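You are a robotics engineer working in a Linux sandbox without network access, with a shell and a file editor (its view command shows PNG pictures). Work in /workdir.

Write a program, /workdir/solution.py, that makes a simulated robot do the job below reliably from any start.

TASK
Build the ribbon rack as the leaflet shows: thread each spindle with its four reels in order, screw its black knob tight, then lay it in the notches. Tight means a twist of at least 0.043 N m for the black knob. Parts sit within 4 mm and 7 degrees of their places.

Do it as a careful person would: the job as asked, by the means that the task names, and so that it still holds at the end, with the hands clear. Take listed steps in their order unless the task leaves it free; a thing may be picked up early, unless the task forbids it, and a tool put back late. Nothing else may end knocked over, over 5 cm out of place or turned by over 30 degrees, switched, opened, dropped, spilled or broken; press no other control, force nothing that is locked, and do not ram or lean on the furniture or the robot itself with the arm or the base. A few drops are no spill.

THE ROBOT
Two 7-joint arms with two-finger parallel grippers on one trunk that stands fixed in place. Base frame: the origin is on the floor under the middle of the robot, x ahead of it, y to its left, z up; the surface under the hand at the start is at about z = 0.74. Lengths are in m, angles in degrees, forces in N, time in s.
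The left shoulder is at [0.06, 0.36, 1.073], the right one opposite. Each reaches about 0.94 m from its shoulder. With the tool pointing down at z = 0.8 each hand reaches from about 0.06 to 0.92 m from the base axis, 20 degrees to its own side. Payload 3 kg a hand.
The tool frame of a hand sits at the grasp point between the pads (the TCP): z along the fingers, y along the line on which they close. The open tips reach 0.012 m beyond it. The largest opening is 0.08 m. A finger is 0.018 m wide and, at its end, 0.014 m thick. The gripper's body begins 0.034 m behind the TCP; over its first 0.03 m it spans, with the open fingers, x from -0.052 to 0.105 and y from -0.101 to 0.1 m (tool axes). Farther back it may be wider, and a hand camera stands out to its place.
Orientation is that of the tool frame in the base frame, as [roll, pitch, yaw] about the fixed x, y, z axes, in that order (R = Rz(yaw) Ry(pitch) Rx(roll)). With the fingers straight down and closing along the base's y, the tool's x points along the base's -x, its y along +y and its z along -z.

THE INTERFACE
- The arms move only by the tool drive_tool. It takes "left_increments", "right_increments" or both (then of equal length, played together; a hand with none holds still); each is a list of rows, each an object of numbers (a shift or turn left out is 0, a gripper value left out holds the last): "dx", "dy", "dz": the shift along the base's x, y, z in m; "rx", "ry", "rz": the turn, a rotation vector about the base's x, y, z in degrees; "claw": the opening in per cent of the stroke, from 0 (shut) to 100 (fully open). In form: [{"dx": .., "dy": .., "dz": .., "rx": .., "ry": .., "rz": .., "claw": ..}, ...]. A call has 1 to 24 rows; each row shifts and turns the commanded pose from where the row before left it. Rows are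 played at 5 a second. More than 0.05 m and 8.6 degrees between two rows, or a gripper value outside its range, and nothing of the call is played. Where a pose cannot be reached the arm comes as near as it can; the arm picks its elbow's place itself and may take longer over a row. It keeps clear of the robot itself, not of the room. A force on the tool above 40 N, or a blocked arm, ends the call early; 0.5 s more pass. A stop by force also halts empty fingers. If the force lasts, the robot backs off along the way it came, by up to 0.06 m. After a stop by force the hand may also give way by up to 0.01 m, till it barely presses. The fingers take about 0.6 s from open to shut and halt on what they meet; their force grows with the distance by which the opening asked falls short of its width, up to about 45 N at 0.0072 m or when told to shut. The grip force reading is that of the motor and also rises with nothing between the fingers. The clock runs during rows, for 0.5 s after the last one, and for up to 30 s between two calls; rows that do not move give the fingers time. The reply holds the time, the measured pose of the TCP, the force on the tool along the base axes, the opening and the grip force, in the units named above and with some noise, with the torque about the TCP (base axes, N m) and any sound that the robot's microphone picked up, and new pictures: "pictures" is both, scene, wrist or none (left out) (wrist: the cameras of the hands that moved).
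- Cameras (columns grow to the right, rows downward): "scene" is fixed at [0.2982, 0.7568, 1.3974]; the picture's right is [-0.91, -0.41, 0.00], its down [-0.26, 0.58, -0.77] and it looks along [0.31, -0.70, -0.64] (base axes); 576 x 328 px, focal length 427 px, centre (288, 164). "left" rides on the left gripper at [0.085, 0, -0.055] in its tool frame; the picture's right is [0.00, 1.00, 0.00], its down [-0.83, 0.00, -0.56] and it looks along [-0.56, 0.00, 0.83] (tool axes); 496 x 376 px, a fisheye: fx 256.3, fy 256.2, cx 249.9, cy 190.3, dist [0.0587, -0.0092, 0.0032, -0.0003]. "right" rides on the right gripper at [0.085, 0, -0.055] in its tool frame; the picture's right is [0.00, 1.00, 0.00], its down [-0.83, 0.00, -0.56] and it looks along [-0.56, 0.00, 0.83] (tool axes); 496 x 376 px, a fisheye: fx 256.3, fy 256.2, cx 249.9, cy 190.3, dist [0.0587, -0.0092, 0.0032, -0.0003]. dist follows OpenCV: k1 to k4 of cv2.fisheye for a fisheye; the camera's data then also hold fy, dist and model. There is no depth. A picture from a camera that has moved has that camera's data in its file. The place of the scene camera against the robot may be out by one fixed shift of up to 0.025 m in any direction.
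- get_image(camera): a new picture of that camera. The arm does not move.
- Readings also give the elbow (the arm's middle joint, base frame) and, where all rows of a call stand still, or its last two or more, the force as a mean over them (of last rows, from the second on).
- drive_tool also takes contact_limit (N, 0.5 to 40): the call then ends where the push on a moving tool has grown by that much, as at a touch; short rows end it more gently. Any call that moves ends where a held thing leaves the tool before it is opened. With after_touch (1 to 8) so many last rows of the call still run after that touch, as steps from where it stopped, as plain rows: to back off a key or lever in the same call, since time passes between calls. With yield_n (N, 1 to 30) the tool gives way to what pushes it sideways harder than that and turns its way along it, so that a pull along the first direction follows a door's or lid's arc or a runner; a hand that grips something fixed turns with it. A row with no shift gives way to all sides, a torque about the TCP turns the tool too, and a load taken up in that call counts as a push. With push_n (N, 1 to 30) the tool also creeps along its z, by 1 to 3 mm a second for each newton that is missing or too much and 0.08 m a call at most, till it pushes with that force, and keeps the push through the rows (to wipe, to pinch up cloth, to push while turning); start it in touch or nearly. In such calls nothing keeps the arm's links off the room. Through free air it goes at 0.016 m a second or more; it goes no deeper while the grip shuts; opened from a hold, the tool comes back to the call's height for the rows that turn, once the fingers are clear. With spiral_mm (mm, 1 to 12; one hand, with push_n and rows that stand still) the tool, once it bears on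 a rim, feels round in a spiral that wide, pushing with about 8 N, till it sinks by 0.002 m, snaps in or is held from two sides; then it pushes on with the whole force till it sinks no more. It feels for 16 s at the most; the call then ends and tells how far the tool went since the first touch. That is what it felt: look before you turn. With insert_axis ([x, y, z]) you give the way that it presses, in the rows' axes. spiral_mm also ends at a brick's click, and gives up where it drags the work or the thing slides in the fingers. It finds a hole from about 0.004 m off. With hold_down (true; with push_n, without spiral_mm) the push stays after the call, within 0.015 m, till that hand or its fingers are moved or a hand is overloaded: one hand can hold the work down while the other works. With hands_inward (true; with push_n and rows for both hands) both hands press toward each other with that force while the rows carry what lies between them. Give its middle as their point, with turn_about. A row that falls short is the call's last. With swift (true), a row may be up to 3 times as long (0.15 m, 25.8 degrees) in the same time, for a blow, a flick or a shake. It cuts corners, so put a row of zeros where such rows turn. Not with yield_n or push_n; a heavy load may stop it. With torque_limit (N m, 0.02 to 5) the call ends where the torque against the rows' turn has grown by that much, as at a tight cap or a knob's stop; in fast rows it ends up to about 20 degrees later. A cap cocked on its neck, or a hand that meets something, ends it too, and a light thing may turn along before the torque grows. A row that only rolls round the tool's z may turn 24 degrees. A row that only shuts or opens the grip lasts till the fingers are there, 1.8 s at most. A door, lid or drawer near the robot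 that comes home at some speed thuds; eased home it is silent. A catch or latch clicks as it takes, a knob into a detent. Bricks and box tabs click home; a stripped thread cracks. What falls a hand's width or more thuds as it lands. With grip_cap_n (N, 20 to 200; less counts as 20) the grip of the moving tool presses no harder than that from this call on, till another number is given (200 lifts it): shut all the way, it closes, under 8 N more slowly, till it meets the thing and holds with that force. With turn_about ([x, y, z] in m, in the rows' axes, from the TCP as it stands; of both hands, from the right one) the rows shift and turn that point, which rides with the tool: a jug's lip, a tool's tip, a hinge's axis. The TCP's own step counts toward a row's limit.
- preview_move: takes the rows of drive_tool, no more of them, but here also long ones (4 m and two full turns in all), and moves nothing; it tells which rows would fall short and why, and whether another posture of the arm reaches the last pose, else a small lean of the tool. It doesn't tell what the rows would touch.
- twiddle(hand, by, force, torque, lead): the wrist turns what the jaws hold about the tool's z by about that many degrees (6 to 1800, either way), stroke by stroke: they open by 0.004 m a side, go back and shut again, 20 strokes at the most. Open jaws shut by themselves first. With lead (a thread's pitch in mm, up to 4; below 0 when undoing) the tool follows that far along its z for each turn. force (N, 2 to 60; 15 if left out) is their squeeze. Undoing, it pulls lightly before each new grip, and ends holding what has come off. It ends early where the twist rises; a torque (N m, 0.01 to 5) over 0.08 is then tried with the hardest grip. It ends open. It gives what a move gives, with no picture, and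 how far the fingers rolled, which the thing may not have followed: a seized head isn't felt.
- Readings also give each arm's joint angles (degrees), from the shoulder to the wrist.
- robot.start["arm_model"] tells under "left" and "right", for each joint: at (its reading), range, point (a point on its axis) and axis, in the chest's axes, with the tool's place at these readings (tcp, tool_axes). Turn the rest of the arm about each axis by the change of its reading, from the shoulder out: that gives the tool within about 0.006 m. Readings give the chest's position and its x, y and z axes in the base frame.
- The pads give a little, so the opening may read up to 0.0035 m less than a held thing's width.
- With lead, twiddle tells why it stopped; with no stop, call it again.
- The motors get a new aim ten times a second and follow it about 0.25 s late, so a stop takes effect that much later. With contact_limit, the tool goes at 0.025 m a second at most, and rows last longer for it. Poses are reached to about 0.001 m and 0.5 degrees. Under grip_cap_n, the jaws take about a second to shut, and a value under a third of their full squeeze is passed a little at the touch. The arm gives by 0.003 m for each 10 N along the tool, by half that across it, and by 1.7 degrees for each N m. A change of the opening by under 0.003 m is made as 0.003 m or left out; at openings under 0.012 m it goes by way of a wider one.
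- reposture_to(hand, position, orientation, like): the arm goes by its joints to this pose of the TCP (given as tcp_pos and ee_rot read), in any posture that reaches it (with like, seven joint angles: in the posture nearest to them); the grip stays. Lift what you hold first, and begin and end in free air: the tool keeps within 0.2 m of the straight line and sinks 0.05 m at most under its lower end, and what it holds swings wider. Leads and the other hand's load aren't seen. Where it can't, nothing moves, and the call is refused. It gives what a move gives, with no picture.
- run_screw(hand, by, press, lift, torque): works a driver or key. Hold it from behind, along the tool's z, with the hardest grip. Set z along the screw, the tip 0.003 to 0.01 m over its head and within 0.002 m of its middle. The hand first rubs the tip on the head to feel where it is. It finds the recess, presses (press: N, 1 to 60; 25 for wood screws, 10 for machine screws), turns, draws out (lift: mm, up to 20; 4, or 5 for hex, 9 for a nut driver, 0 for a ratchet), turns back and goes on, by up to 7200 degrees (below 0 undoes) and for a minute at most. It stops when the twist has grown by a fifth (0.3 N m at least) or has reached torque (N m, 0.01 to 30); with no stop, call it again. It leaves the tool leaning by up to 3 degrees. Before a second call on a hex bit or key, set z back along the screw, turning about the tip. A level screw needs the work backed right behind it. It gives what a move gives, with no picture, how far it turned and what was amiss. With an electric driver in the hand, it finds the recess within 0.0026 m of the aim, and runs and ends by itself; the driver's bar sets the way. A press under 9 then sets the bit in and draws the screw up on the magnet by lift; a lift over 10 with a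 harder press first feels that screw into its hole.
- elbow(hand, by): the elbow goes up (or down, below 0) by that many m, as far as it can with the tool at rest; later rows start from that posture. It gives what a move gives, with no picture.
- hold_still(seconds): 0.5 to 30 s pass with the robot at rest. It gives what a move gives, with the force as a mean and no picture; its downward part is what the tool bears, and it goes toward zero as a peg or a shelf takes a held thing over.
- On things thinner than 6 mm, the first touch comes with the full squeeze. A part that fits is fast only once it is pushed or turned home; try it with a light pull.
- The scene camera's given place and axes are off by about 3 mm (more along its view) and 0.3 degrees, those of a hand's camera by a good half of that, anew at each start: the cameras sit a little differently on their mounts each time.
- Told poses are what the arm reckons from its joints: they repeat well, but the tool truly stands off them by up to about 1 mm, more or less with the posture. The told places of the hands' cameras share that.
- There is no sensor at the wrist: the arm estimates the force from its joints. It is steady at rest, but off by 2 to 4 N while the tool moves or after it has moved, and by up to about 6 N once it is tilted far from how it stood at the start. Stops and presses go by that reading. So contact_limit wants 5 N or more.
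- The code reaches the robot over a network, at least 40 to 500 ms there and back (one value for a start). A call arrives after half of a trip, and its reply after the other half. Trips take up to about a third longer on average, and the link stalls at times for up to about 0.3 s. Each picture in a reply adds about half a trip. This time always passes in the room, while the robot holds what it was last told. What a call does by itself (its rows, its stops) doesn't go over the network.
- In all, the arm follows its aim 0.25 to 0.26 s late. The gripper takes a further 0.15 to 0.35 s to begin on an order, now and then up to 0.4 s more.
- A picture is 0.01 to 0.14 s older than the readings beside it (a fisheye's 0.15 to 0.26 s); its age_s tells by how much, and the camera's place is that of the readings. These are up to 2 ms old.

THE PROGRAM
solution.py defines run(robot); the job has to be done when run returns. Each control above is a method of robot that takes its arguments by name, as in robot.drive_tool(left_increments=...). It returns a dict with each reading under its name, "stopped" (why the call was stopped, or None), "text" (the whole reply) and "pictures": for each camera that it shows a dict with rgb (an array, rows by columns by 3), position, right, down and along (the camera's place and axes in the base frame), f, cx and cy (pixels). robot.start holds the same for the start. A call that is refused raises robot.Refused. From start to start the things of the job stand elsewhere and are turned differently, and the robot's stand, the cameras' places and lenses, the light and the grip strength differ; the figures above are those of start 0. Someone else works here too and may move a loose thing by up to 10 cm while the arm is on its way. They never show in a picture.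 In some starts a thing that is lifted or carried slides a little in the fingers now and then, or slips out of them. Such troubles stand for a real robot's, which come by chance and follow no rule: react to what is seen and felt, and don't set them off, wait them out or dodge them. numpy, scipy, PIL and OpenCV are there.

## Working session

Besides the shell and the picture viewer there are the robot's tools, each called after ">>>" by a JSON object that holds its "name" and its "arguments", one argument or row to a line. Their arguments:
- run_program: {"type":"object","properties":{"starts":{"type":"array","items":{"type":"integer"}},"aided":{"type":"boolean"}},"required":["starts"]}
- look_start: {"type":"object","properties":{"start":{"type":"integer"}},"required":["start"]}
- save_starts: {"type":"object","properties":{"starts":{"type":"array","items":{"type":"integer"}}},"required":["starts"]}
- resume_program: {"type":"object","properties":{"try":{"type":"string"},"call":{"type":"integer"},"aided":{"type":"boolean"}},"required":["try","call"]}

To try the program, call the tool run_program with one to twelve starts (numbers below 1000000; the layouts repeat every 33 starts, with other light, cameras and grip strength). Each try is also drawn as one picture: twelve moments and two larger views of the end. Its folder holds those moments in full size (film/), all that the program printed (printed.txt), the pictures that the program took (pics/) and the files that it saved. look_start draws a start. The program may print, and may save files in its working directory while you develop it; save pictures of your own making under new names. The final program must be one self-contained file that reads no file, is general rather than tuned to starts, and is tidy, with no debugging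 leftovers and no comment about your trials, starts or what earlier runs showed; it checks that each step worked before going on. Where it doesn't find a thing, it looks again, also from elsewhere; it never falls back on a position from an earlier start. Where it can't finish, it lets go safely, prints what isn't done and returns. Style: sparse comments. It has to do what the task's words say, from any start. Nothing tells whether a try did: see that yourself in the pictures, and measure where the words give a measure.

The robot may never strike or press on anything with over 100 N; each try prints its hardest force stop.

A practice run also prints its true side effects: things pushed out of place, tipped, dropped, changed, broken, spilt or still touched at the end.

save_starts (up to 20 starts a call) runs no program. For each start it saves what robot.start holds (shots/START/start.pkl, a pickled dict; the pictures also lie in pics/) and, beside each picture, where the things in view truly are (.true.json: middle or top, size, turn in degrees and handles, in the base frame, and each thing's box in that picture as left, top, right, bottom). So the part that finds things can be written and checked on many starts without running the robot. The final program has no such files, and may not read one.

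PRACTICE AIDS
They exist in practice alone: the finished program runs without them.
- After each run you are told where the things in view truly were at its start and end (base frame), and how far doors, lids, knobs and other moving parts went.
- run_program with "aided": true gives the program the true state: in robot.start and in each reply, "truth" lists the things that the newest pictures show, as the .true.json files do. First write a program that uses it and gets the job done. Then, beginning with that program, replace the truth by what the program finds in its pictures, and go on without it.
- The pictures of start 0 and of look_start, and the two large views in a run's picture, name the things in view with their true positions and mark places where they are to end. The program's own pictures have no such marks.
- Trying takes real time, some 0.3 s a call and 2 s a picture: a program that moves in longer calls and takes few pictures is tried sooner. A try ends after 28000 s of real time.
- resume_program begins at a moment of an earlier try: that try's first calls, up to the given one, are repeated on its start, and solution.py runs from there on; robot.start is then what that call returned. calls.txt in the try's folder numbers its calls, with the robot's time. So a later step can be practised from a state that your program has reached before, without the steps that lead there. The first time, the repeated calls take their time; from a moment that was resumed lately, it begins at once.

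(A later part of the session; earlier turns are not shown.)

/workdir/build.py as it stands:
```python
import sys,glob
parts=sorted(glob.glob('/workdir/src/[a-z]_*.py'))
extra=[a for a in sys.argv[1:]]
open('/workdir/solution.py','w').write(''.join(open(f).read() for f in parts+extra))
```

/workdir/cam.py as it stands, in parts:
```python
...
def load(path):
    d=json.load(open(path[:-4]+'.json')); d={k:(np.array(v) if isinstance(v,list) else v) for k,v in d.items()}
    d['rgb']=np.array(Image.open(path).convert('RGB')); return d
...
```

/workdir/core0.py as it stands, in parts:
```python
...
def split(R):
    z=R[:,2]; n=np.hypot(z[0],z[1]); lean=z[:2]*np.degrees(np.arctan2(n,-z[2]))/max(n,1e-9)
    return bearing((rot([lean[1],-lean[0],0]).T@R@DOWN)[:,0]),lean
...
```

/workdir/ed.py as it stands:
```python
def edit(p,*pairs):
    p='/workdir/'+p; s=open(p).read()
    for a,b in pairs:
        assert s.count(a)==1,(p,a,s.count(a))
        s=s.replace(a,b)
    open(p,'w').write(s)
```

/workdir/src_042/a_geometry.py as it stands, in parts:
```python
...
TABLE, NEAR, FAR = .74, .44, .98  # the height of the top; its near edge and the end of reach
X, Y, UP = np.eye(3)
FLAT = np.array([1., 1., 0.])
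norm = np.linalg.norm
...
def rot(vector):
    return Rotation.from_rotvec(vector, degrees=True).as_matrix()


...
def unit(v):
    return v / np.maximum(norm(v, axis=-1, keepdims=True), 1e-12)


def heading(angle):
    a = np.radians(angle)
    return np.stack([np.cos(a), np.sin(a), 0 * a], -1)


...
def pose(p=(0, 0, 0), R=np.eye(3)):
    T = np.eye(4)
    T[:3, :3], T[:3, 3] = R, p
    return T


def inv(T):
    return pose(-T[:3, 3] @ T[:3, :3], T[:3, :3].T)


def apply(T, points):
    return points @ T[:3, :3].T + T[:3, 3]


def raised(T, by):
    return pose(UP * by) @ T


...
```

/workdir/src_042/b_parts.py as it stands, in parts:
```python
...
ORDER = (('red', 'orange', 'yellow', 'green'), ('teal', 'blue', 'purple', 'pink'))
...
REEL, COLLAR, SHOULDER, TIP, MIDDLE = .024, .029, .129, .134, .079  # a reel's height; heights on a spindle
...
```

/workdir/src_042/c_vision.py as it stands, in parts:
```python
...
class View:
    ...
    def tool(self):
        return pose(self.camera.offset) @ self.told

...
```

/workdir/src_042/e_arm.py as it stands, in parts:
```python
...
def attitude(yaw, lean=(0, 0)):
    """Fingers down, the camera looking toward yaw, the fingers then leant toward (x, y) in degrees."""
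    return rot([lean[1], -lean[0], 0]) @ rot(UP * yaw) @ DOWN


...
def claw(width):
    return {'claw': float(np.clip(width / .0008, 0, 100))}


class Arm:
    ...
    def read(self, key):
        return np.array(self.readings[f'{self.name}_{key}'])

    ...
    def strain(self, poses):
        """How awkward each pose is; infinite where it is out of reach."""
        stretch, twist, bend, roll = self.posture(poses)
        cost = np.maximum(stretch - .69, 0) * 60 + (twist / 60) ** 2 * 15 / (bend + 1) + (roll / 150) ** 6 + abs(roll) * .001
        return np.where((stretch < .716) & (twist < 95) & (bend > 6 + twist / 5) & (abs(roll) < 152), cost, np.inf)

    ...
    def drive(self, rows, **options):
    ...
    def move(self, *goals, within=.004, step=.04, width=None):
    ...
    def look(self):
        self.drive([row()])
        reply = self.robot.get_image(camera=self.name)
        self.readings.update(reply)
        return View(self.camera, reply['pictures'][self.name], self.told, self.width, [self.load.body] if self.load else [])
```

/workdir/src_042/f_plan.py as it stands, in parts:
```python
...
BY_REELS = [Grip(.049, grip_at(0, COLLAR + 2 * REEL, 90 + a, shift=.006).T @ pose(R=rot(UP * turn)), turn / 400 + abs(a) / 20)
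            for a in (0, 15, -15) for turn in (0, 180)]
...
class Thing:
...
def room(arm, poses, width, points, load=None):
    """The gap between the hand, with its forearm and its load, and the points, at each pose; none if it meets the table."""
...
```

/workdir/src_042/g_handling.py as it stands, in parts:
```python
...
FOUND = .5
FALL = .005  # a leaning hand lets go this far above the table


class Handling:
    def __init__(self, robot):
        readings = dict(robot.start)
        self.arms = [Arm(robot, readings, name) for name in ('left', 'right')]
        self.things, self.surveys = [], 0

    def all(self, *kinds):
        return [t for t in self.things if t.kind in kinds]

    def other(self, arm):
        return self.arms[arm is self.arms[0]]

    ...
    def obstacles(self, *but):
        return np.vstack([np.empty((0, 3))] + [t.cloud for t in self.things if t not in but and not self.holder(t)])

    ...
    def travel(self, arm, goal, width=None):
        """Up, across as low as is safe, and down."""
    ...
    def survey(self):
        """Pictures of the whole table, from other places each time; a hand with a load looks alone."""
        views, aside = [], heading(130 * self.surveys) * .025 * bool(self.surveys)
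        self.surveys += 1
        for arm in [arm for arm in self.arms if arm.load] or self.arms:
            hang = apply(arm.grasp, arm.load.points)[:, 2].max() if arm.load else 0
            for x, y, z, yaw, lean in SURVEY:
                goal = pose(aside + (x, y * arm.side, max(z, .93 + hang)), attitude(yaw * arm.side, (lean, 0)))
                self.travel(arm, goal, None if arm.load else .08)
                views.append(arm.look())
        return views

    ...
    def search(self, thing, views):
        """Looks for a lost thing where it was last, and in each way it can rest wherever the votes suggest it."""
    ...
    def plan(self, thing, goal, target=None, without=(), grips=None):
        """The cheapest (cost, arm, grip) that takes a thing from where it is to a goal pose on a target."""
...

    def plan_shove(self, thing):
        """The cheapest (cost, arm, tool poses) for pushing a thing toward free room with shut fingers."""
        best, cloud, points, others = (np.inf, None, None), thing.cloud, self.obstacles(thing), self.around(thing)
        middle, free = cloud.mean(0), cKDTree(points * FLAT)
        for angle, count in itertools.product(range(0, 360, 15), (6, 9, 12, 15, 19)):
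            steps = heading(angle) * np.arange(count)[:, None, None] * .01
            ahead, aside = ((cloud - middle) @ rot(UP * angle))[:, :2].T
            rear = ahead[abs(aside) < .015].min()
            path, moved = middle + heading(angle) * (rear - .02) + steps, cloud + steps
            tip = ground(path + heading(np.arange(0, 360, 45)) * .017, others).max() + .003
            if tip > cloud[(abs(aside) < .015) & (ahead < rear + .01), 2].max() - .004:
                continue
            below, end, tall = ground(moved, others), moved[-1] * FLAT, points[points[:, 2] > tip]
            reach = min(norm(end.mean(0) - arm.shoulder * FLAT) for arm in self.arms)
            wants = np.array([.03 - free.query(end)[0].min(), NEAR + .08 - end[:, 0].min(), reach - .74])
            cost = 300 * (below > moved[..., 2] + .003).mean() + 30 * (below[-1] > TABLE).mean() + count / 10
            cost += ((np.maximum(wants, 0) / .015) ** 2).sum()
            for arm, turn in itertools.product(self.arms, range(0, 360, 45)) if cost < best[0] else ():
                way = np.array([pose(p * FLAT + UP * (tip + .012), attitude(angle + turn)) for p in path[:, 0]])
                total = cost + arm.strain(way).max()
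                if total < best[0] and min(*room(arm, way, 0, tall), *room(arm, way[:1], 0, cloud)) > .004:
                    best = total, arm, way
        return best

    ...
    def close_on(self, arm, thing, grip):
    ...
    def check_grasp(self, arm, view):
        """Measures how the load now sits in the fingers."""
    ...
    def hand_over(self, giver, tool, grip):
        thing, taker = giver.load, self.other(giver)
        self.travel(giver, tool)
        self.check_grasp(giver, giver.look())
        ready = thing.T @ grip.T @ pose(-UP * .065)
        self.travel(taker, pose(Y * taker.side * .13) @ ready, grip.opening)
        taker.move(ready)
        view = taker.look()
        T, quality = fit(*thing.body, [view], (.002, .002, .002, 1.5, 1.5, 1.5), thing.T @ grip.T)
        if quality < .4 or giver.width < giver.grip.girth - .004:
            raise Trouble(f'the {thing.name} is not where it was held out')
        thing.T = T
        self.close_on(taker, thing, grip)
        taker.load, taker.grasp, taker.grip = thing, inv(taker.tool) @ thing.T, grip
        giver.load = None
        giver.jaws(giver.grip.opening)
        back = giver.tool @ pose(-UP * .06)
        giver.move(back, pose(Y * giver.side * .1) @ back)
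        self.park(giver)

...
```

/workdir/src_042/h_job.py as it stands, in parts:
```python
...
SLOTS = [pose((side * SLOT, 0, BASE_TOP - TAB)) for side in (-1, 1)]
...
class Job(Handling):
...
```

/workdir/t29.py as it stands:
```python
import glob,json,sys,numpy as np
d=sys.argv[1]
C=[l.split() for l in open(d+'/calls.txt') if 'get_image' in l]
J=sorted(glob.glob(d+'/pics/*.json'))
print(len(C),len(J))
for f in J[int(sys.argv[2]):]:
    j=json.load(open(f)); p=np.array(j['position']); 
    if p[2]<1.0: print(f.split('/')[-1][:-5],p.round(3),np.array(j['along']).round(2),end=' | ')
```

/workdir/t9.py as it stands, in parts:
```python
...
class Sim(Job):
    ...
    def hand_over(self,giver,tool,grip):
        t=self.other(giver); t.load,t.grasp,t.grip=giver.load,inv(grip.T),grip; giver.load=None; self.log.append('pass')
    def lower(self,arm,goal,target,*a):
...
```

View /workdir/runs/042_start86/film.png

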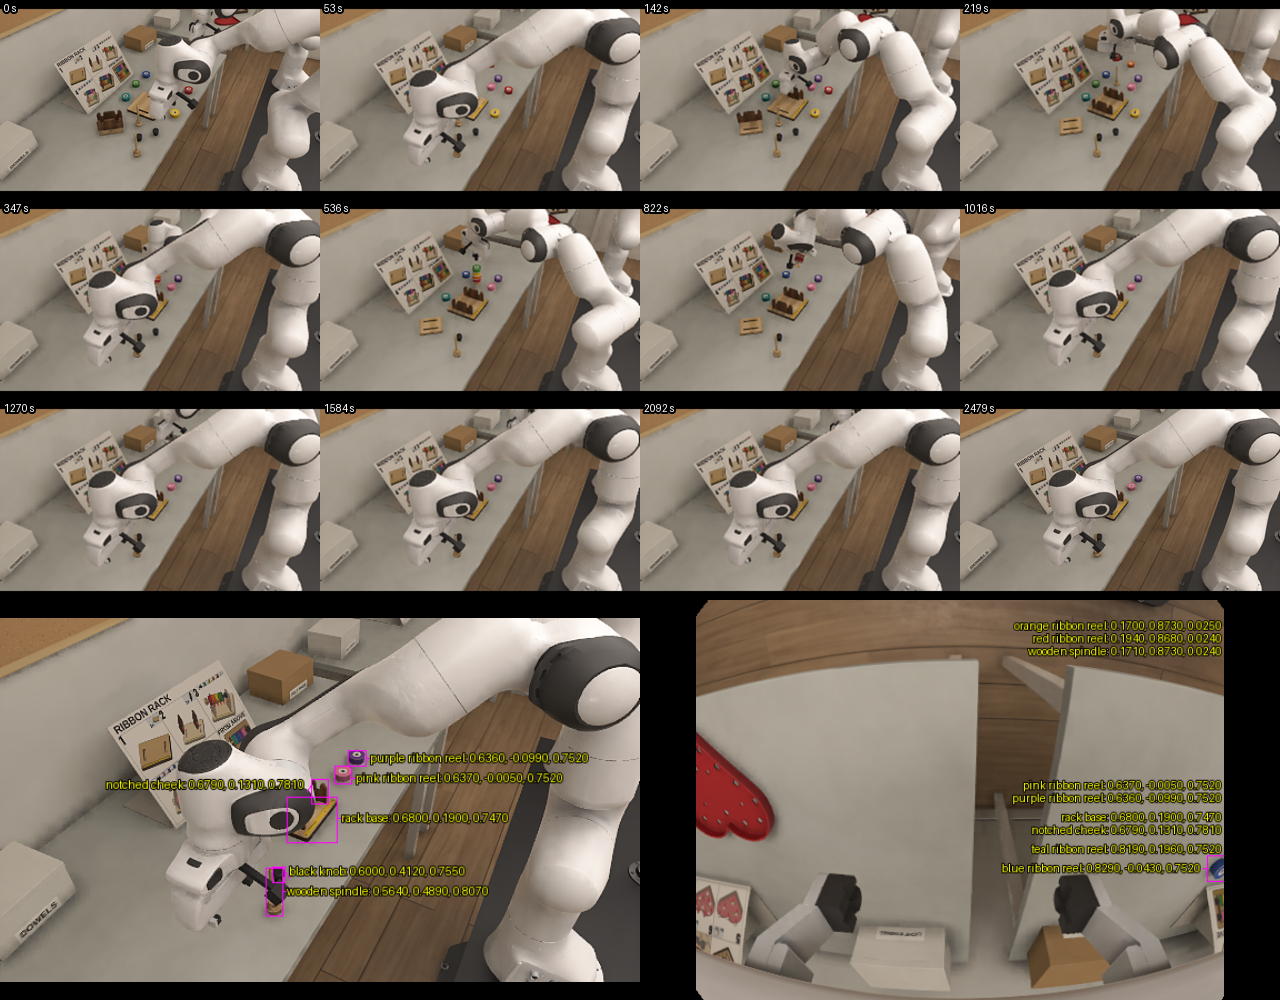

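```bash
cd /workdir; cat ex20.py; awk '$2>815 && $2<870' runs/042_start86/calls.txt | tr '\n' ';'; echo; cat > t33.py <<'E'
import glob,re,pickle,numpy as np
for f in sorted(glob.glob('runs/0[234]*/printed.txt')):
    L=open(f).read().split('\n')
    for i,l in enumerate(L):
        if 'spindle slipped' in l:
            prev=[x for x in L[:i] if re.search(r' (pick|hand_over|knob_height|lower) ',x)][-3:]
            if not any('knob_height' in x or 'hand_over' in x for x in prev): continue
            nxt=[x for x in L[i:] if 'search spindle' in x][:1]
            stop=[x for x in L[max(i-3,0):i] if 'left the tool' in x][-1:]
            print(f[5:-12],'|',re.sub(r'.* t\d+ ','',prev[-1])[:30],'|',re.sub(r'.*drive_tool (\S+).*row (\d+).*',r'\1 row \2',stop[0]) if stop else '','|',re.sub(r'.*search spindle','',nxt[0])[:55] if nxt else '')
E
python3 t33.py
```

```text
_P={'cheek':.6,'spindle':.35,'knob':.3}; _DONE=[]; _G=[None,None]; _RNG=[None]
_dr=Arm.drive
def _d(self,rows,**opt):
    t=self.load
    if _RNG[0] is None: _RNG[0]=np.random.default_rng(int(abs(self.readings['left_tcp_pos'][0]*1e4+self.readings['right_tcp_pos'][1]*1e5))+int(self.readings['pictures']['left']['rgb'].sum()))
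    if not _DONE and any('base' in x['name'] and x['centre'][:2]==[.616,.216] for x in self.readings.get('truth') or []): _DONE.extend([0]*4)
    if t and not opt and 'travel' in _who(3):
        key=(self.name,id(t),id(self.grip))
        if _G[0]!=key: _G[:]=key,(int(_RNG[0].integers(2,22)) if (t,bool(t.parts)) not in _DONE and len(_DONE)<4 and _RNG[0].random()<_P.get(t.kind,.06) else None)
        if _G[1] is not None:
            k=_G[1]
            if k<len(rows)-1:
                rows=[dict(r) for r in rows[:k+4]]; rows[k].update(claw(self.width+.007)); _G[1]=None; _DONE.append((t,bool(t.parts)))
                self.load=None; _dr(self,rows); t.T=self.tool@self.grasp; t.lost=True
                raise Trouble(f'TEST dropped the {t.name} ({len(t.parts)} parts) at {t.T[:3,3].round(3)} row {k}')
            _G[1]=max(k-len(rows),0)
    return _dr(self,rows,**opt)
Arm.drive=_d
492 819.3 s drive_tool;493 820.6 s drive_tool;494 821.7 s drive_tool;495 822.8 s reposture_to;496 825.1 s drive_tool;497 826.6 s drive_tool;498 828.3 s drive_tool;499 831.7 s drive_tool;500 832.8 s drive_tool;501 835.7 s drive_tool;502 836.5 s drive_tool;503 836.7 s get_image;504 838.6 s drive_tool;505 839.7 s drive_tool;506 840.5 s drive_tool;507 840.7 s get_image;508 843.4 s drive_tool;509 844.3 s drive_tool;510 844.4 s get_image;511 847.6 s drive_tool;512 848.9 s drive_tool;513 849.7 s drive_tool;514 849.9 s get_image;515 854.5 s drive_tool;516 855.5 s drive_tool;517 856.4 s drive_tool;518 856.5 s get_image;519 858.0 s drive_tool;520 860.1 s reposture_to;521 865.6 s drive_tool;522 868.2 s drive_tool;523 869.5 s drive_tool;
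021_start7 | hand_over done | travel/move/drive row 15 |  lost True [0.5753 0.1329 0.9594] tilt 89 err [-46.8 -4
024_start15 | hand_over done | travel/move/drive row 5 |  lost False [0.8128 0.133  0.7651] tilt 90 err [ 0.  -0
035_start57 | pick spindle left lean 0 cost  | travel/move/drive row 4 |  lost False [0.6436 0.2983 0.7579] tilt 88 err [-0.3  0
035_start58 | hand_over done | travel/move/drive row 5 |  lost False [0.7033 0.1147 0.8303] tilt 121 err [ 0.2 -
```

```bash
cd /workdir; cat > ex22.py <<'E'


def run(robot):
    np.set_printoptions(precision=3, suppress=True)
    J = Job(robot); rng = np.random.default_rng(SEED)
    P = lambda x, y, z=TABLE, yaw=0: pose((x, y, z), rot(UP * yaw))
    base = Thing('base', P(.68, .19, yaw=-90)); base.parts = {Thing('cheek', pose()): S for S in SLOTS}
    sp = Thing('spindle', pose())
    sp.parts = {Thing(t, pose()): pose(UP * (COLLAR + i * REEL)) for i, t in enumerate(ORDER[0])}
    sp.parts[Thing('knob', pose())] = pose(UP * SHOULDER)
    sp.tight, sp.grips = True, list(BY_REELS)
    J.things = [base, sp, Thing('leaflet', P(.9, .1)), Thing('spindle', P(.564, .489))]
    J.things += [Thing(t, P(*p)) for t, p in zip(ORDER[1], ((.819, .196), (.829, -.043), (.636, -.099), (.637, -.005)))]
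    arm = J.arms[0]; arm.load, arm.grip = sp, BY_REELS[1]; arm.grasp = inv(arm.grip.T); sp.T = arm.tool @ arm.grasp
    def where():
        T = robot.get_image(camera='scene')['truth']
        g = lambda n: [np.array(t['centre']) for t in T if n in t['name']]
        if not g('red') or not g('green'): return None
        a, b = g('red')[0], g('green')[0]
        z = unit(b - a); x = unit(UP - z * z[2]) if abs(z[2]) < .9 else X
        return pose((a + b) / 2 - z * .079, np.array([x, np.cross(z, x), z]).T)
    for tilt, z in PLAN:
        s = arm.side
        at = pose((.73, -.2, z), attitude(-90 * s, (0, -s * tilt)))
        to = pose(at[:3, 3] + [rng.uniform(-.05, .05), .15, 0], attitude(-90 * s + rng.uniform(-15, 15), (0, 0)))
        if not np.isfinite(arm.strain(at)): at, to = (T @ pose(R=rot(UP * 180)) for T in (at, to))
        J.travel(arm, at)
        rows = arm.rows([to])[:int(rng.integers(3, 6))]; rows[-3].update(claw(.058)); arm.load = None
        arm.drive(rows); p = arm.tool[:3, 3]
        robot.hold_still(seconds=8); J.travel(arm, pose((.6, .4 * s, 1.0), attitude(0)), .07)
        T = where()
        if T is None or T[2, 3] < .7:
            print('tilt', tilt, 'z', z, 'GONE'); return
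        print('tilt', tilt, 'z', z, arm.name[0], 'rolled', (apply(T, UP * .079) - p)[:2], 'axis z %.1f' % T[2, 2])
        sp.T = T
        _, arm, grip = J.plan(sp, None)
        if not arm: print('no grip'); return
        J.travel(arm, raised(sp.T @ grip.T, .06), grip.opening); J.close_on(arm, sp, grip)
        arm.load, arm.grasp, arm.grip = sp, inv(arm.tool) @ sp.T, grip


SEED = 1
PLAN = [(45, .83), (45, .87), (20, .87)] * 4 + [(45, .965), (30, .965)] * 5
E
python3 build.py ex22.py
```

```text
(no output)
```

>>> {"name": "resume_program", "arguments": {
  "try": "runs/042_start86",
  "call": 498,
  "aided": true
}}

```text
start 86: the program ran to its end; ended at 854 s after 7 calls; force stops 0; side effects: rack spindle on the floor; rack reel red on the floor; rack reel orange on the floor; rack reel yellow on the floor; rack reel green on the floor; rack knob on the floor; picture: runs/043_start86/film.png
truly, at the start (base frame, m): rack base middle [0.68, 0.19, 0.747], turned -90.0 degrees; notched cheek middle [0.749, 0.427, 0.783], turned -51.0 degrees; notched cheek middle [0.783, 0.385, 0.783], turned -51.0 degrees; wooden spindle middle [0.653, 0.33, 0.807], turned 110.0 degrees; red ribbon reel middle [0.536, -0.022, 0.752], turned -82.0 degrees; orange ribbon reel middle [0.745, -0.22, 0.752], turned -71.0 degrees; yellow ribbon reel middle [0.523, 0.188, 0.752], turned -129.0 degrees; green ribbon reel middle [0.835, 0.067, 0.752], turned 106.0 degrees; wooden spindle middle [0.564, 0.489, 0.807], turned 160.0 degrees; teal ribbon reel middle [0.819, 0.196, 0.752], turned 95.0 degrees; blue ribbon reel middle [0.829, -0.043, 0.752], turned 80.0 degrees; purple ribbon reel middle [0.636, -0.099, 0.752], turned 16.0 degrees; pink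 ribbon reel middle [0.637, -0.005, 0.752], turned -29.0 degrees; black knob middle [0.6, 0.412, 0.755], turned -134.0 degrees; black knob middle [0.548, 0.346, 0.755], turned 73.0 degrees; cheek block middle [0.766, 0.406, 0.748], turned -51.0 degrees
truly, at the end (base frame, m): rack base middle [0.68, 0.19, 0.747], turned -90.0 degrees; notched cheek middle [0.679, 0.131, 0.781], turned -90.0 degrees; notched cheek middle [0.68, 0.249, 0.781], turned -90.0 degrees; wooden spindle middle [0.171, 0.873, 0.024], turned 80.0 degrees; red ribbon reel middle [0.194, 0.868, 0.024], turned 82.0 degrees; orange ribbon reel middle [0.17, 0.873, 0.025], turned 82.0 degrees; yellow ribbon reel middle [0.147, 0.877, 0.024], turned 82.0 degrees; green ribbon reel middle [0.123, 0.881, 0.025], turned -98.0 degrees; wooden spindle middle [0.564, 0.489, 0.807], turned 160.0 degrees; teal ribbon reel middle [0.819, 0.196, 0.752], turned 95.0 degrees; blue ribbon reel middle [0.829, -0.043, 0.752], turned 80.0 degrees; purple ribbon reel middle [0.636, -0.099, 0.752], turned 16.0 degrees; pink ribbon reel middle [0.637, -0.005, 0.752], turned -29.0 degrees; black knob middle [0.6, 0.412, 0.755], turned -134.0 degrees; black knob middle [0.095, 0.886, 0.024], turned 81.0 degrees; cheek block middle [0.766, 0.406, 0.748], turned -51.0 degrees
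tilt 45 z 0.83 GONE
```

```bash
cd /workdir; python3 build.py
```

```text
(no output)
```

```bash
cd /workdir; python3 - <<'E'
import glob,json,numpy as np
d='runs/042_start80'
C=[l.split() for l in open(d+'/calls.txt')]
G=[c for c in C if c[-1]=='get_image']
J=sorted(glob.glob(d+'/pics/*.json'))[3:]
for c,f in zip(G,J):
    j=json.load(open(f))
    if j['along'][2]>-.5 and j['position'][2]<1.02 and int(c[0])>300: print(c,f[-14:],np.round(j['position'],2),np.round(j['along'],2)); k=int(c[0]); print('   ',[(x[0],x[1],x[-1][:3]) for x in C[k:k+13]])
E
```

```text
['347', '524.4', 's', 'get_image'] 388_right.json [ 0.68 -0.12  0.99] [ 0.    0.98 -0.19]
    [('348', '530.4', 'dri'), ('349', '531.9', 'dri'), ('350', '532.7', 'dri'), ('351', '532.8', 'get'), ('352', '536.2', 'dri'), ('353', '537.1', 'dri'), ('354', '539.2', 'dri'), ('355', '540.4', 'dri'), ('356', '542.4', 'dri'), ('357', '546.5', 'dri'), ('358', '547.7', 'dri'), ('359', '550.1', 'dri'), ('360', '551.5', 'dri')]
['351', '532.8', 's', 'get_image'] /392_left.json [0.68 0.18 0.99] [-0.   -0.98 -0.19]
    [('352', '536.2', 'dri'), ('353', '537.1', 'dri'), ('354', '539.2', 'dri'), ('355', '540.4', 'dri'), ('356', '542.4', 'dri'), ('357', '546.5', 'dri'), ('358', '547.7', 'dri'), ('359', '550.1', 'dri'), ('360', '551.5', 'dri'), ('361', '552.2', 'dri'), ('362', '552.3', 'get'), ('363', '555.5', 'dri'), ('364', '556.5', 'dri')]
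['628', '949.0', 's', 'get_image'] 680_right.json [ 0.68 -0.12  0.99] [-0.    0.98 -0.19]
    [('629', '950.2', 'dri'), ('630', '952.5', 'rep'), ('631', '957.4', 'dri'), ('632', '959.0', 'dri'), ('633', '959.8', 'dri'), ('634', '959.8', 'get'), ('635', '963.2', 'dri'), ('636', '964.2', 'dri'), ('637', '965.2', 'dri'), ('638', '967.3', 'dri'), ('639', '968.4', 'dri'), ('640', '970.4', 'dri'), ('641', '971.4', 'dri')]
['634', '959.8', 's', 'get_image'] /686_left.json [0.68 0.18 0.99] [-0.   -0.98 -0.18]
    [('635', '963.2', 'dri'), ('636', '964.2', 'dri'), ('637', '965.2', 'dri'), ('638', '967.3', 'dri'), ('639', '968.4', 'dri'), ('640', '970.4', 'dri'), ('641', '971.4', 'dri'), ('642', '972.6', 'rep'), ('643', '977.1', 'dri'), ('644', '978.3', 'dri'), ('645', '979.3', 'dri'), ('646', '980.5', 'rep'), ('647', '983.2', 'dri')]
```

```bash
cd /workdir; sed -i 's/P(.68, .19, yaw=-90)/P(.662, .21, yaw=-80)/; s/P(.564, .489)/P(.55, .438)/; s/((.819, .196), (.829, -.043), (.636, -.099), (.637, -.005))/((.522, -.137), (.507, .261), (.633, -.138), (.518, .169))/; s/pose((.73, -.2, z)/pose((.72, -.05, z)/; s/rng.uniform(-.05, .05), .15, 0\]/rng.uniform(-.05, .05), .1, 0]/' ex22.py; python3 build.py ex22.py
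```

```text
(no output)
```

>>> {"name": "resume_program", "arguments": {
  "try": "runs/042_start80",
  "call": 358,
  "aided": true
}}

```text
start 80: the program crashed; ended at 1062 s after 196 calls; force stops 0; side effects: none; picture: runs/044_start80/film.png
truly, at the start (base frame, m): rack base middle [0.662, 0.21, 0.747], turned -80.0 degrees; notched cheek middle [0.749, 0.454, 0.783], turned -85.0 degrees; notched cheek middle [0.754, 0.4, 0.783], turned -85.0 degrees; wooden spindle middle [0.798, 0.241, 0.807], turned 33.0 degrees; red ribbon reel middle [0.632, -0.049, 0.752], turned 164.0 degrees; orange ribbon reel middle [0.715, -0.036, 0.752], turned -20.0 degrees; yellow ribbon reel middle [0.731, -0.168, 0.752], turned -84.0 degrees; green ribbon reel middle [0.567, 0.032, 0.752], turned -129.0 degrees; wooden spindle middle [0.55, 0.438, 0.807], turned 163.0 degrees; teal ribbon reel middle [0.522, -0.137, 0.752], turned 149.0 degrees; blue ribbon reel middle [0.507, 0.261, 0.752], turned -46.0 degrees; purple ribbon reel middle [0.633, -0.138, 0.752], turned 104.0 degrees; pink ribbon reel middle [0.518, 0.169, 0.752], turned -162.0 degrees; black knob middle [0.546, -0.04, 0.755], turned -93.0 degrees; black knob middle [0.648, 0.387, 0.755], turned 175.0 degrees; cheek block middle [0.752, 0.427, 0.748], turned -85.0 degrees
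truly, at the end (base frame, m): rack base middle [0.662, 0.21, 0.747], turned -80.0 degrees; notched cheek middle [0.65, 0.268, 0.781], turned -79.0 degrees; notched cheek middle [0.672, 0.152, 0.781], turned -80.0 degrees; wooden spindle middle [0.717, -0.054, 0.763], turned -8.0 degrees; red ribbon reel middle [0.72, -0.029, 0.764], turned 171.0 degrees; orange ribbon reel middle [0.717, -0.053, 0.764], turned -9.0 degrees; yellow ribbon reel middle [0.714, -0.077, 0.764], turned -9.0 degrees; green ribbon reel middle [0.709, -0.102, 0.764], turned 172.0 degrees; wooden spindle middle [0.55, 0.438, 0.807], turned 163.0 degrees; teal ribbon reel middle [0.522, -0.137, 0.752], turned 149.0 degrees; blue ribbon reel middle [0.507, 0.261, 0.752], turned -46.0 degrees; purple ribbon reel middle [0.633, -0.138, 0.752], turned 104.0 degrees; pink ribbon reel middle [0.518, 0.169, 0.752], turned -162.0 degrees; black knob middle [0.706, -0.13, 0.764], turned -8.0 degrees; black knob middle [0.648, 0.387, 0.755], turned 175.0 degrees; leaflet middle [0.97, 0.061, 0.873], turned -85.0 degrees
tilt 45 z 0.83 l rolled [-0.002 -0.055] axis z 0.0
tilt 45 z 0.87 r rolled [-0.013  0.029] axis z 0.0
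tilt 20 z 0.87 r rolled [ 0.003 -0.013] axis z 0.0
tilt 45 z 0.83 r rolled [0.008 0.005] axis z 0.0
tilt 45 z 0.87 r rolled [-0.009 -0.019] axis z 0.0
tilt 20 z 0.87 r rolled [-0.011 -0.025] axis z 0.0
tilt 45 z 0.83 r rolled [0.001 0.008] axis z 0.0
tilt 45 z 0.87 r rolled [0.005 0.001] axis z 0.0
tilt 20 z 0.87 r rolled [-0.008 -0.032] axis z 0.0
tilt 45 z 0.83 r rolled [-0.011  0.005] axis z 0.0
tilt 45 z 0.87 r rolled [-0.    -0.008] axis z 0.0
tilt 20 z 0.87 r rolled [ 0.015 -0.033] axis z 0.0
tilt 45 z 0.965 r rolled [-0.009  0.045] axis z 0.0
tilt 30 z 0.965 r rolled [-0.003 -0.001] axis z 0.0
tilt 45 z 0.965 r rolled [0.007 0.052] axis z 0.0
tilt 30 z 0.965 l rolled [-0.001 -0.072] axis z 0.0
Traceback (most recent call last):
  File "solution.py", line 1538, in run
    J.travel(arm, at)
    ~~~~~~~~^^^^^^^^^
  File "solution.py", line 874, in travel
    arm.move(*[first] * int(apart(first, arm.tool) > .003), last, width=width)
    ~~~~~~~~^^^^^^^^^^^^^^^^^^^^^^^^^^^^^^^^^^^^^^^^^^^^^^^^^^^^^^^^^^^^^^^^^^
  File "solution.py", line 605, in move
    stopped = self.drive(rows)
  File "solution.py", line 584, in drive
    raise Trouble(f'the {thing.name} slipped out')
<run_path>.Trouble: the spindle slipped out
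```

```bash
cd /workdir; python3 build.py
```

```text
(no output)
```

```bash
cd /workdir; cat > /tmp/e1.py <<'E'
from ed import edit
edit('src/g_handling.py',
("""    def plan_shove(self, thing):""","""    def meeting_place(self, giver, tool, grip):
        \"\"\"Shifts a meeting to where a fall would do little harm: low, over bare table and well back from its edge.\"\"\"
        taker, held, points = self.other(giver), tool @ giver.grasp, self.obstacles()
        cloud, free = apply(held, giver.load.points[::4]), cKDTree(points * FLAT)
        ways = {}
        for arm, T in (giver, tool), (taker, held @ grip.T):
            way = [T, T @ pose(-UP * .035)] + [aside(arm, T, by) for by in np.linspace(0, ASIDE, 4)]
            ways[arm] = np.array([raised(T, rise) for rise in (0, .04, .08) for T in way])
        shifts = np.array(list(itertools.product(np.arange(-.06, .13, .03), np.arange(-.3, .31, .03), (0, -.045, -.085))))
        costs = 20 * shifts[:, 2] + 4 * norm(shifts[:, :2], axis=1)
        for k, shift in enumerate(shifts):
            wants = np.array([.07 - free.query((cloud + shift) * FLAT)[0].min(), (NEAR + .22 - cloud[:, 0].mean() - shift[0]) / 2])
            costs[k] += ((np.maximum(wants, 0) / .02) ** 2).sum() + sum(arm.strain(pose(shift) @ ways[arm][:6]).max() for arm in ways)
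        for shift in shifts[np.argsort(costs)[:np.isfinite(costs).sum()]]:
            if all(room(arm, pose(shift) @ way, .08, points, arm.load).min() > .025 for arm, way in ways.items()):
                return pose(shift) @ tool
        return tool

    def plan_shove(self, thing):"""),
("""        self.travel(giver, tool)
        self.check_grasp(giver, giver.look())
        ready = thing.T @ grip.T @ pose(-UP * .065)
        self.travel(taker, pose(Y * taker.side * .13) @ ready, grip.opening)
        taker.move(ready)
""","""        self.travel(giver, self.meeting_place(giver, tool, grip))
        self.check_grasp(giver, giver.look())
        self.travel(taker, aside(taker, thing.T @ grip.T, ASIDE), grip.opening)
        taker.move(aside(taker, thing.T @ grip.T, 0))
"""),
("""        back = giver.tool @ pose(-UP * .06)
        giver.move(back, pose(Y * giver.side * .1) @ back)
""","""        giver.move(*(aside(giver, giver.tool, by) for by in (0, ASIDE)))
"""),
("""FALL = .005  # a leaning hand lets go this far above the table
""","""FALL = .005  # a leaning hand lets go this far above the table
ASIDE = .13  # the hands come to a meeting from this far out to their sides


def aside(arm, tool, by):
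    \"\"\"A tool pose drawn back from a grip and shifted toward the arm's own side.\"\"\"
    return pose(Y * arm.side * by) @ tool @ pose(-UP * .065)
"""),
("""        views, aside = [], heading(130 * self.surveys) * .025 * bool(self.surveys)""","""        views, shift = [], heading(130 * self.surveys) * .025 * bool(self.surveys)"""),
("goal = pose(aside + (x,","goal = pose(shift + (x,"))
edit('t9.py',("""        t=self.other(giver); t.load""","""        t0=time.time(); m=self.meeting_place(giver,tool,grip); c=apply(m@giver.grasp,giver.load.points); gap=cKDTree(self.obstacles()*FLAT).query(c*FLAT)[0].min(); g0=cKDTree(self.obstacles()*FLAT).query(apply(tool@giver.grasp,giver.load.points)*FLAT)[0].min()
        self.log.append('M(%.2f,%.2f,%.2f|%.0f<%.0f|%.1fs)'%(*(m@giver.grasp@grip.T)[:3,3],gap*100,g0*100,time.time()-t0))
        t=self.other(giver); t.load"""))
E
PYTHONPATH=. python3 /tmp/e1.py; sed -i 's/\baside(\(arm\|taker\|giver\),/drawn_back(\1,/g' src/g_handling.py; grep -n "drawn_back" src/*.py | cut -c1-150; bash t9s.sh 2 >/dev/null; cat /tmp/a0.txt /tmp/a1.txt | sort -n | grep -o '^[0-9]* \|M([^)]*)\|!!.*' | tr '\n' ' '
```

```text
src/g_handling.py:13:def drawn_back(arm, tool, by):
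src/g_handling.py:167:            way = [T, T @ pose(-UP * .035)] + [drawn_back(arm, T, by) for by in np.linspace(0, ASIDE, 4)]
src/g_handling.py:247:        self.travel(taker, drawn_back(taker, thing.T @ grip.T, ASIDE), grip.opening)
src/g_handling.py:248:        taker.move(drawn_back(taker, thing.T @ grip.T, 0))
src/g_handling.py:258:        giver.move(*(drawn_back(giver, giver.tool, by) for by in (0, ASIDE)))
0  M(0.74,0.01,0.88|7<4|0.5s) M(0.71,0.01,0.88|7<4|0.4s) 1  M(0.80,-0.02,0.88|7<0|0.4s) M(0.77,0.04,0.88|8<0|0.3s) 2  M(0.71,-0.11,0.88|4<0|0.4s) M(0.80,-0.02,0.88|7<0|0.4s) 3  M(0.71,-0.17,0.88|7<0|0.3s) M(0.74,0.01,0.88|7<1|0.3s) 4  M(0.77,-0.05,0.88|8<0|0.3s) M(0.77,-0.05,0.88|8<0|0.4s) 5  M(0.71,-0.23,0.88|7<0|0.3s) M(0.80,-0.05,0.88|6<0|0.3s) 6  M(0.65,0.34,0.88|5<0|0.3s) M(0.68,-0.23,0.88|7<0|0.3s) 7  M(0.80,0.04,0.88|7<0|0.3s) M(0.80,0.04,0.88|7<0|0.4s) 8  M(0.65,-0.11,0.88|5<0|0.3s) M(0.71,-0.14,0.88|8<0|0.3s) 9  M(0.74,-0.14,0.88|5<0|0.3s) M(0.74,-0.08,0.88|7<0|0.3s) 10  M(0.71,-0.14,0.88|7<0|0.3s) M(0.74,-0.02,0.88|7<1|0.3s) 11  M(0.68,-0.11,0.88|7<0|0.3s) M(0.74,-0.11,0.88|7<0|0.4s) 12  M(0.77,-0.11,0.88|6<0|0.3s) M(0.71,-0.14,0.88|9<0|0.3s) 13  M(0.71,-0.23,0.88|6<0|0.3s) M(0.77,-0.14,0.88|9<0|0.4s) 14  M(0.77,0.01,0.88|7<2|0.3s) M(0.77,0.01,0.88|7<2|0.4s) 15  M(0.65,-0.26,0.88|6<0|0.3s) M(0.71,-0.17,0.88|8<0|0.4s) 16  M(0.80,-0.02,0.88|2<0|0.4s) M(0.77,-0.08,0.88|7<0|0.4s) 17  M(0.80,-0.08,0.88|4<0|0.3s) M(0.68,-0.20,0.88|8<0|0.3s) 18  M(0.62,-0.23,0.88|7<0|0.3s) M(0.68,-0.23,0.88|7<0|0.3s) 19  M(0.68,-0.11,0.88|3<0|0.4s) M(0.71,-0.17,0.88|9<0|0.3s) 20  M(0.74,-0.14,0.88|5<0|0.3s) M(0.77,-0.05,0.88|9<0|0.4s) 21  M(0.68,-0.11,0.88|7<0|0.3s) M(0.74,-0.11,0.88|7<0|0.8s) 22  M(0.71,-0.23,0.88|5<0|0.4s) M(0.68,-0.23,0.88|7<0|0.3s) 23  M(0.62,-0.05,0.88|6<0|0.3s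) M(0.68,0.19,0.88|7<0|0.3s) 24  M(0.68,-0.26,0.88|7<0|0.3s) M(0.68,-0.26,0.88|9<0|0.3s) 25  M(0.80,-0.02,0.88|4<0|0.3s) M(0.77,-0.05,0.88|7<0|0.3s) 26  M(0.80,-0.08,0.88|6<0|0.3s) M(0.77,-0.14,0.88|8<0|0.3s) 27  M(0.80,0.01,0.88|5<0|0.4s) M(0.74,-0.02,0.88|9<2|0.4s) 28  M(0.62,-0.26,0.88|6<0|0.3s) M(0.80,-0.05,0.88|6<0|0.4s) 29  M(0.62,-0.26,0.88|8<0|0.3s) M(0.77,-0.11,0.88|7<0|0.3s) 30  M(0.71,-0.08,0.88|4<0|0.4s) M(0.77,-0.02,0.88|7<0|0.4s) 31  M(0.71,-0.17,0.88|3<0|0.3s) M(0.71,-0.17,0.88|6<0|0.4s) 32  M(0.65,-0.23,0.88|7<0|0.3s) M(0.80,0.01,0.88|7<0|0.3s) 
```

```bash
cd /workdir; awk 'length>135' src/*.py; grep -H "stopped" runs/0[234]*/printed.txt | grep -v "left the tool\|Trouble" | sed -E 's/\[[0-9]+\]//; s/row [0-9]+//; s/[0-9.]+ N/N/g; s/runs.(...)_start([0-9]+).printed.txt:/\1:\2/' | awk '{k=$0; sub(/^[^ ]+/,"",k); c[k]++; w[k]=w[k]" "$1} END{for(k in c) print c[k], substr(k,1,150), "@", substr(w[k],length(w[k])-30)}' | sort -rn | head -20; python3 t29.py runs/042_start79 20 | tr '|' '\n' | sed -n '50,80p' | cut -c1-60 | tr '\n' '|'
```

```text
1  in  (right hand): the arm was blocked (forearm on something outside); the commanded pose is now the measured one @  039:73stopped
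1  [0.5786, 0.1814, 0.8958] [179.9, -0.1, -102.3] [-0.5, -0.5, -0.2] 0.0291 stopped in  (left hand): the force on the tool passed its limit at N (the re @  022:31806.1
1     stopped = self.drive(rows) @  044:80
1     drive_tool travel/move/drive ['stopped in  (left hand): the force on the tool passed its limit at N (the readings are from after the stop); the co @  025:27
1     drive_tool close_on/jaws/drive ['stopped in  (right hand): the force on the tool passed its limit at N (the readings are from after the stop); the @  031:39
1     drive_tool close_on/jaws/drive ['stopped in  (left hand): the force on the tool passed its limit at N (the readings are from after the stop); the  @  021:31
1      elbow [-46.8   5.9  67.7] -> [-21.   -1.1  41.9] stopped-big @  031:38
1      elbow [-45.7  29.9  62.5] -> [-21.7  17.1  33. ] stopped-big @  032:51
1      elbow [-44.9  45.9  60.1] -> [-17.   27.8  24.2] stopped-big @  036:67
1      elbow [-38.   24.8  60.2] -> [ 6.3 10.5 13.5] stopped-big @  024:24
1      elbow [ 78.3  22.2 -62.5] -> [ 35.7   9.6 -15.7] stopped-big @  041:73
1      elbow [ 34.8  14.1 -70.2] -> [-24.    2.1  -9.3] stopped-big @  031:41
1      elbow [ 34.8  13.7 -70.1] -> [-27.7   2.2  -5.4] stopped-big @  021:8
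1      elbow [ 34.8  13.6 -70.2] -> [-14.4   1.4 -18.9] stopped-big @  035:62
1      elbow [ 34.5  13.  -69.7] -> [-23.4   2.   -9.8] stopped-big @  032:48
1      elbow [ 33.2  12.4 -68.2] -> [-26.3   2.   -7. ] stopped-big @  032:51
1      elbow [ 32.5  12.2 -67.7] -> [-12.    2.2 -21.5] stopped-big @  038:73
1      elbow [ 32.2  12.1 -67.2] -> [-23.6   2.   -9.7] stopped-big @  024:15
1      elbow [ 32.   12.4 -67.1] -> [-22.8   2.  -10.6] stopped-big @  031:40
1      elbow [ 32.   12.  -66.9] -> [-24.7   2.1  -8.6] stopped-big @  025:26
 422_right [0.685 0.02  0.923] [ 0.05  0.53 -0.85] | 428_left [0.431 0.546 0.961] [ 0.48 -0.28 -0.83] | 434_left [0.431 0.547 0.904] [ 0.49 -0.28 -0.83] | 438_left [ 0.619 -0.045  0.948] [-0.   -0.57 -0.82] | 447_left [ 0.62  -0.041  0.971] [-0.   -0.57 -0.82] | 456_right [ 0.771 -0.262  0.835] [ 0.44  0.53 -0.72] | 522_right [ 0.682 -0.14   0.85 ] [ 0.56  0.1  -0.82] | 527_right [ 0.682 -0.138  0.81 ] [ 0.55  0.1  -0.83] | 530_right [ 0.59  -0.21   0.984] [ 0.19  0.53 -0.83] | 537_right [ 0.589 -0.21   0.898] [ 0.2   0.53 -0.82] | 541_right [ 0.589 -0.21   0.951] [ 0.2   0.53 -0.82] | 545_right [ 0.682 -0.155  0.85 ] [ 0.1   0.55 -0.83] | 553_right [ 0.682 -0.154  0.81 ] [ 0.1   0.55 -0.83] | 557_right [ 0.591 -0.21   0.985] [ 0.19  0.53 -0.83] | 564_right [ 0.591 -0.209  0.898] [ 0.19  0.53 -0.82] | 568_right [ 0.59  -0.209  0.95 ] [ 0.19  0.53 -0.82] | 572_right [ 0.728 -0.096  0.834] [ 0.66  0.24 -0.72] | 578_right [ 0.729 -0.095  0.795] [ 0.65  0.24 -0.72] | 581_right [ 0.559 -0.202  0.969] [ 0.45  0.54 -0.72] | 589_right [ 0.559 -0.2    0.882] [ 0.44  0.53 -0.72] | 593_right [ 0.557 -0.202  0.936] [ 0.44  0.53 -0.72] | 601_left [0.899 0.103 0.864] [-0.41  0.   -0.91] | 606_left [0.899 0.102 0.825] [-0.41 -0.   -0.91] | 609_left [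 0.618 -0.054  1.   ] [ 0.   -0.41 -0.91] | 616_left [ 0.618 -0.055  0.928] [ 0.   -0.41 -0.91] | 621_left [ 0.619 -0.058  0.981] [-0.   -0.42 -0.91] | 625_left [0.766 0.39  0.858] [ 0.36 -0.43 -0.83] | 630_left [0.766 0.389 0.817] [ 0.36 -0.43 -0.83] | 633_left [ 0.666 -0.058  0.991] [-0.32 -0.47 -0.83] | 636_left [ 0.57  -0.201  0.991] [ 0.32  0.46 -0.83] | 646_left [ 0.674 -0.194  0.95 ] [-0.37  0.43 -0.83] |
```

```bash
cd /workdir; cat > t34.py <<'E'
import sys,glob,json,numpy as np
for d in sys.argv[1:]:
    C=[l.split() for l in open(d+'/calls.txt')]; G=[int(c[0]) for c in C if c[-1]=='get_image']
    J=[json.load(open(f)) for f in sorted(glob.glob(d+'/pics/*.json'))[3:]]
    t=np.array([0]+[float(c[1]) for c in C])
    for a,b,j,k in zip(G,G[1:],J,J[1:]):
        p,q=np.array(j['position']),np.array(k['position'])
        if np.linalg.norm(p[:2]-q[:2])<.012 and .035<p[2]-q[2]<.065 and b-a!=5 or (np.linalg.norm(p-q)<.01 and b-a>6): print(a,p.round(2),np.diff(t[a:b+1]).round(1).tolist())
E
python3 t34.py runs/042_start79 | cut -c1-130
```

```text
61 [0.61 0.28 0.9 ] [3.1, 1.2, 1.2, 1.8, 1.2, 0.3]
70 [0.58 0.17 0.91] [1.7, 1.3, 1.6, 1.5, 1.8, 1.0, 0.3]
90 [0.57 0.05 0.91] [1.7, 1.3, 1.2, 1.3, 1.7, 1.3, 2.1, 1.0, 0.3]
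144 [ 0.63 -0.17  0.86] [2.8, 1.2, 1.2, 1.3, 2.1, 1.0, 0.4]
171 [ 0.63 -0.2   0.86] [2.7, 1.3, 1.2, 1.3, 2.1, 1.1, 0.3]
196 [0.52 0.16 0.85] [2.8, 1.3, 1.2, 2.3, 1.0, 0.4]
253 [ 0.69 -0.1   0.99] [2.9, 1.3, 1.2, 1.6, 1.5, 5.3, 1.2, 1.4, 5.6, 3.5, 1.0, 0.3]
265 [ 0.7  -0.1   0.95] [1.6, 1.2, 1.2, 1.7, 1.4, 5.2, 1.2, 1.5, 5.6, 3.4, 1.0, 0.4]
277 [ 0.69 -0.1   0.95] [1.5, 1.3, 1.8, 1.4, 5.3, 1.2, 1.5, 5.7, 3.3, 1.1, 0.4]
288 [ 0.7  -0.1   0.95] [1.5, 1.3, 1.6, 1.4, 5.2, 1.2, 1.4, 5.6, 3.5, 1.0, 0.3]
299 [ 0.7  -0.1   0.94] [1.5, 1.3, 1.2, 1.3, 1.4, 1.4, 1.4, 5.3, 1.2, 1.6, 5.7, 3.4, 1.0, 0.4]
313 [ 0.7  -0.1   0.95] [1.5, 1.3, 1.4, 1.3, 1.6, 1.2, 1.5, 5.2, 1.2, 1.4, 5.6, 3.6, 1.0, 0.3]
327 [ 0.7  -0.1   0.95] [1.5, 1.2, 1.7, 1.4, 5.3, 1.2, 1.2, 5.6, 3.4, 1.0, 0.3]
494 [ 0.68 -0.16  0.85] [2.9, 1.2, 1.3, 1.2, 1.3, 2.3, 1.1, 0.4]
520 [ 0.73 -0.1   0.83] [2.8, 1.2, 1.3, 2.1, 1.2, 0.3]
607 [ 0.57 -0.2   0.99] [2.9, 1.4, 1.8, 1.5, 5.2, 1.3, 1.4, 5.7, 3.4, 1.0, 0.3]
618 [ 0.57 -0.2   0.95] [1.5, 1.2, 1.2, 1.2, 1.3, 1.6, 1.4, 5.4, 1.2, 1.4, 5.6, 3.5, 1.0, 0.3]
632 [ 0.57 -0.2   0.95] [1.6, 1.3, 1.4, 1.4, 5.2, 1.2, 1.4, 5.6, 3.4, 1.1, 0.3]
643 [ 0.57 -0.2   0.95] [1.5, 1.3, 1.2, 1.5, 1.5, 5.3, 1.2, 1.4, 5.6, 3.5, 1.0, 0.4]
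655 [ 0.56 -0.2   0.95] [1.5, 1.2, 1.2, 1.3, 1.2, 1.9, 1.4, 5.3, 1.2, 1.4, 5.8, 3.4, 1.0, 0.3]
669 [ 0.56 -0.2   0.95] [1.6, 1.2, 1.9, 1.4, 5.2, 1.2, 1.4, 5.6, 3.5, 1.0, 0.4]
680 [ 0.56 -0.2   0.95] [1.6, 1.2, 1.8, 1.4, 5.2, 1.2, 1.3, 5.6, 3.4, 1.0, 0.3]
691 [ 0.56 -0.2   0.95] [1.5, 1.3, 1.4, 1.7, 1.4, 5.2, 1.2, 1.3, 5.6, 3.5, 1.0, 0.3]
708 [ 0.61 -0.04  0.99] [3.0, 1.3, 1.3, 1.2, 1.2, 1.7, 1.0, 0.3]
738 [0.62 0.02 0.93] [3.7, 1.2, 1.2, 1.3, 2.6, 1.6, 2.3, 1.0, 0.3]
```

```bash
cd /workdir; sed -e "s/(t,bool(t.parts)) not in _DONE and len(_DONE)<4 and _RNG\[0\].random()<_P.get(t.kind,.06)/t.tight and _DONE.count((t,True))<1 and _RNG[0].random()<(.25 if self.grip.girth<.03 else .8)/; s/integers(2,22)/integers(3,16)/; /centre/d" ex20.py > ex23.py; python3 build.py hooks.py ex23.py; cp -r src src_045
```

```text
(no output)
```

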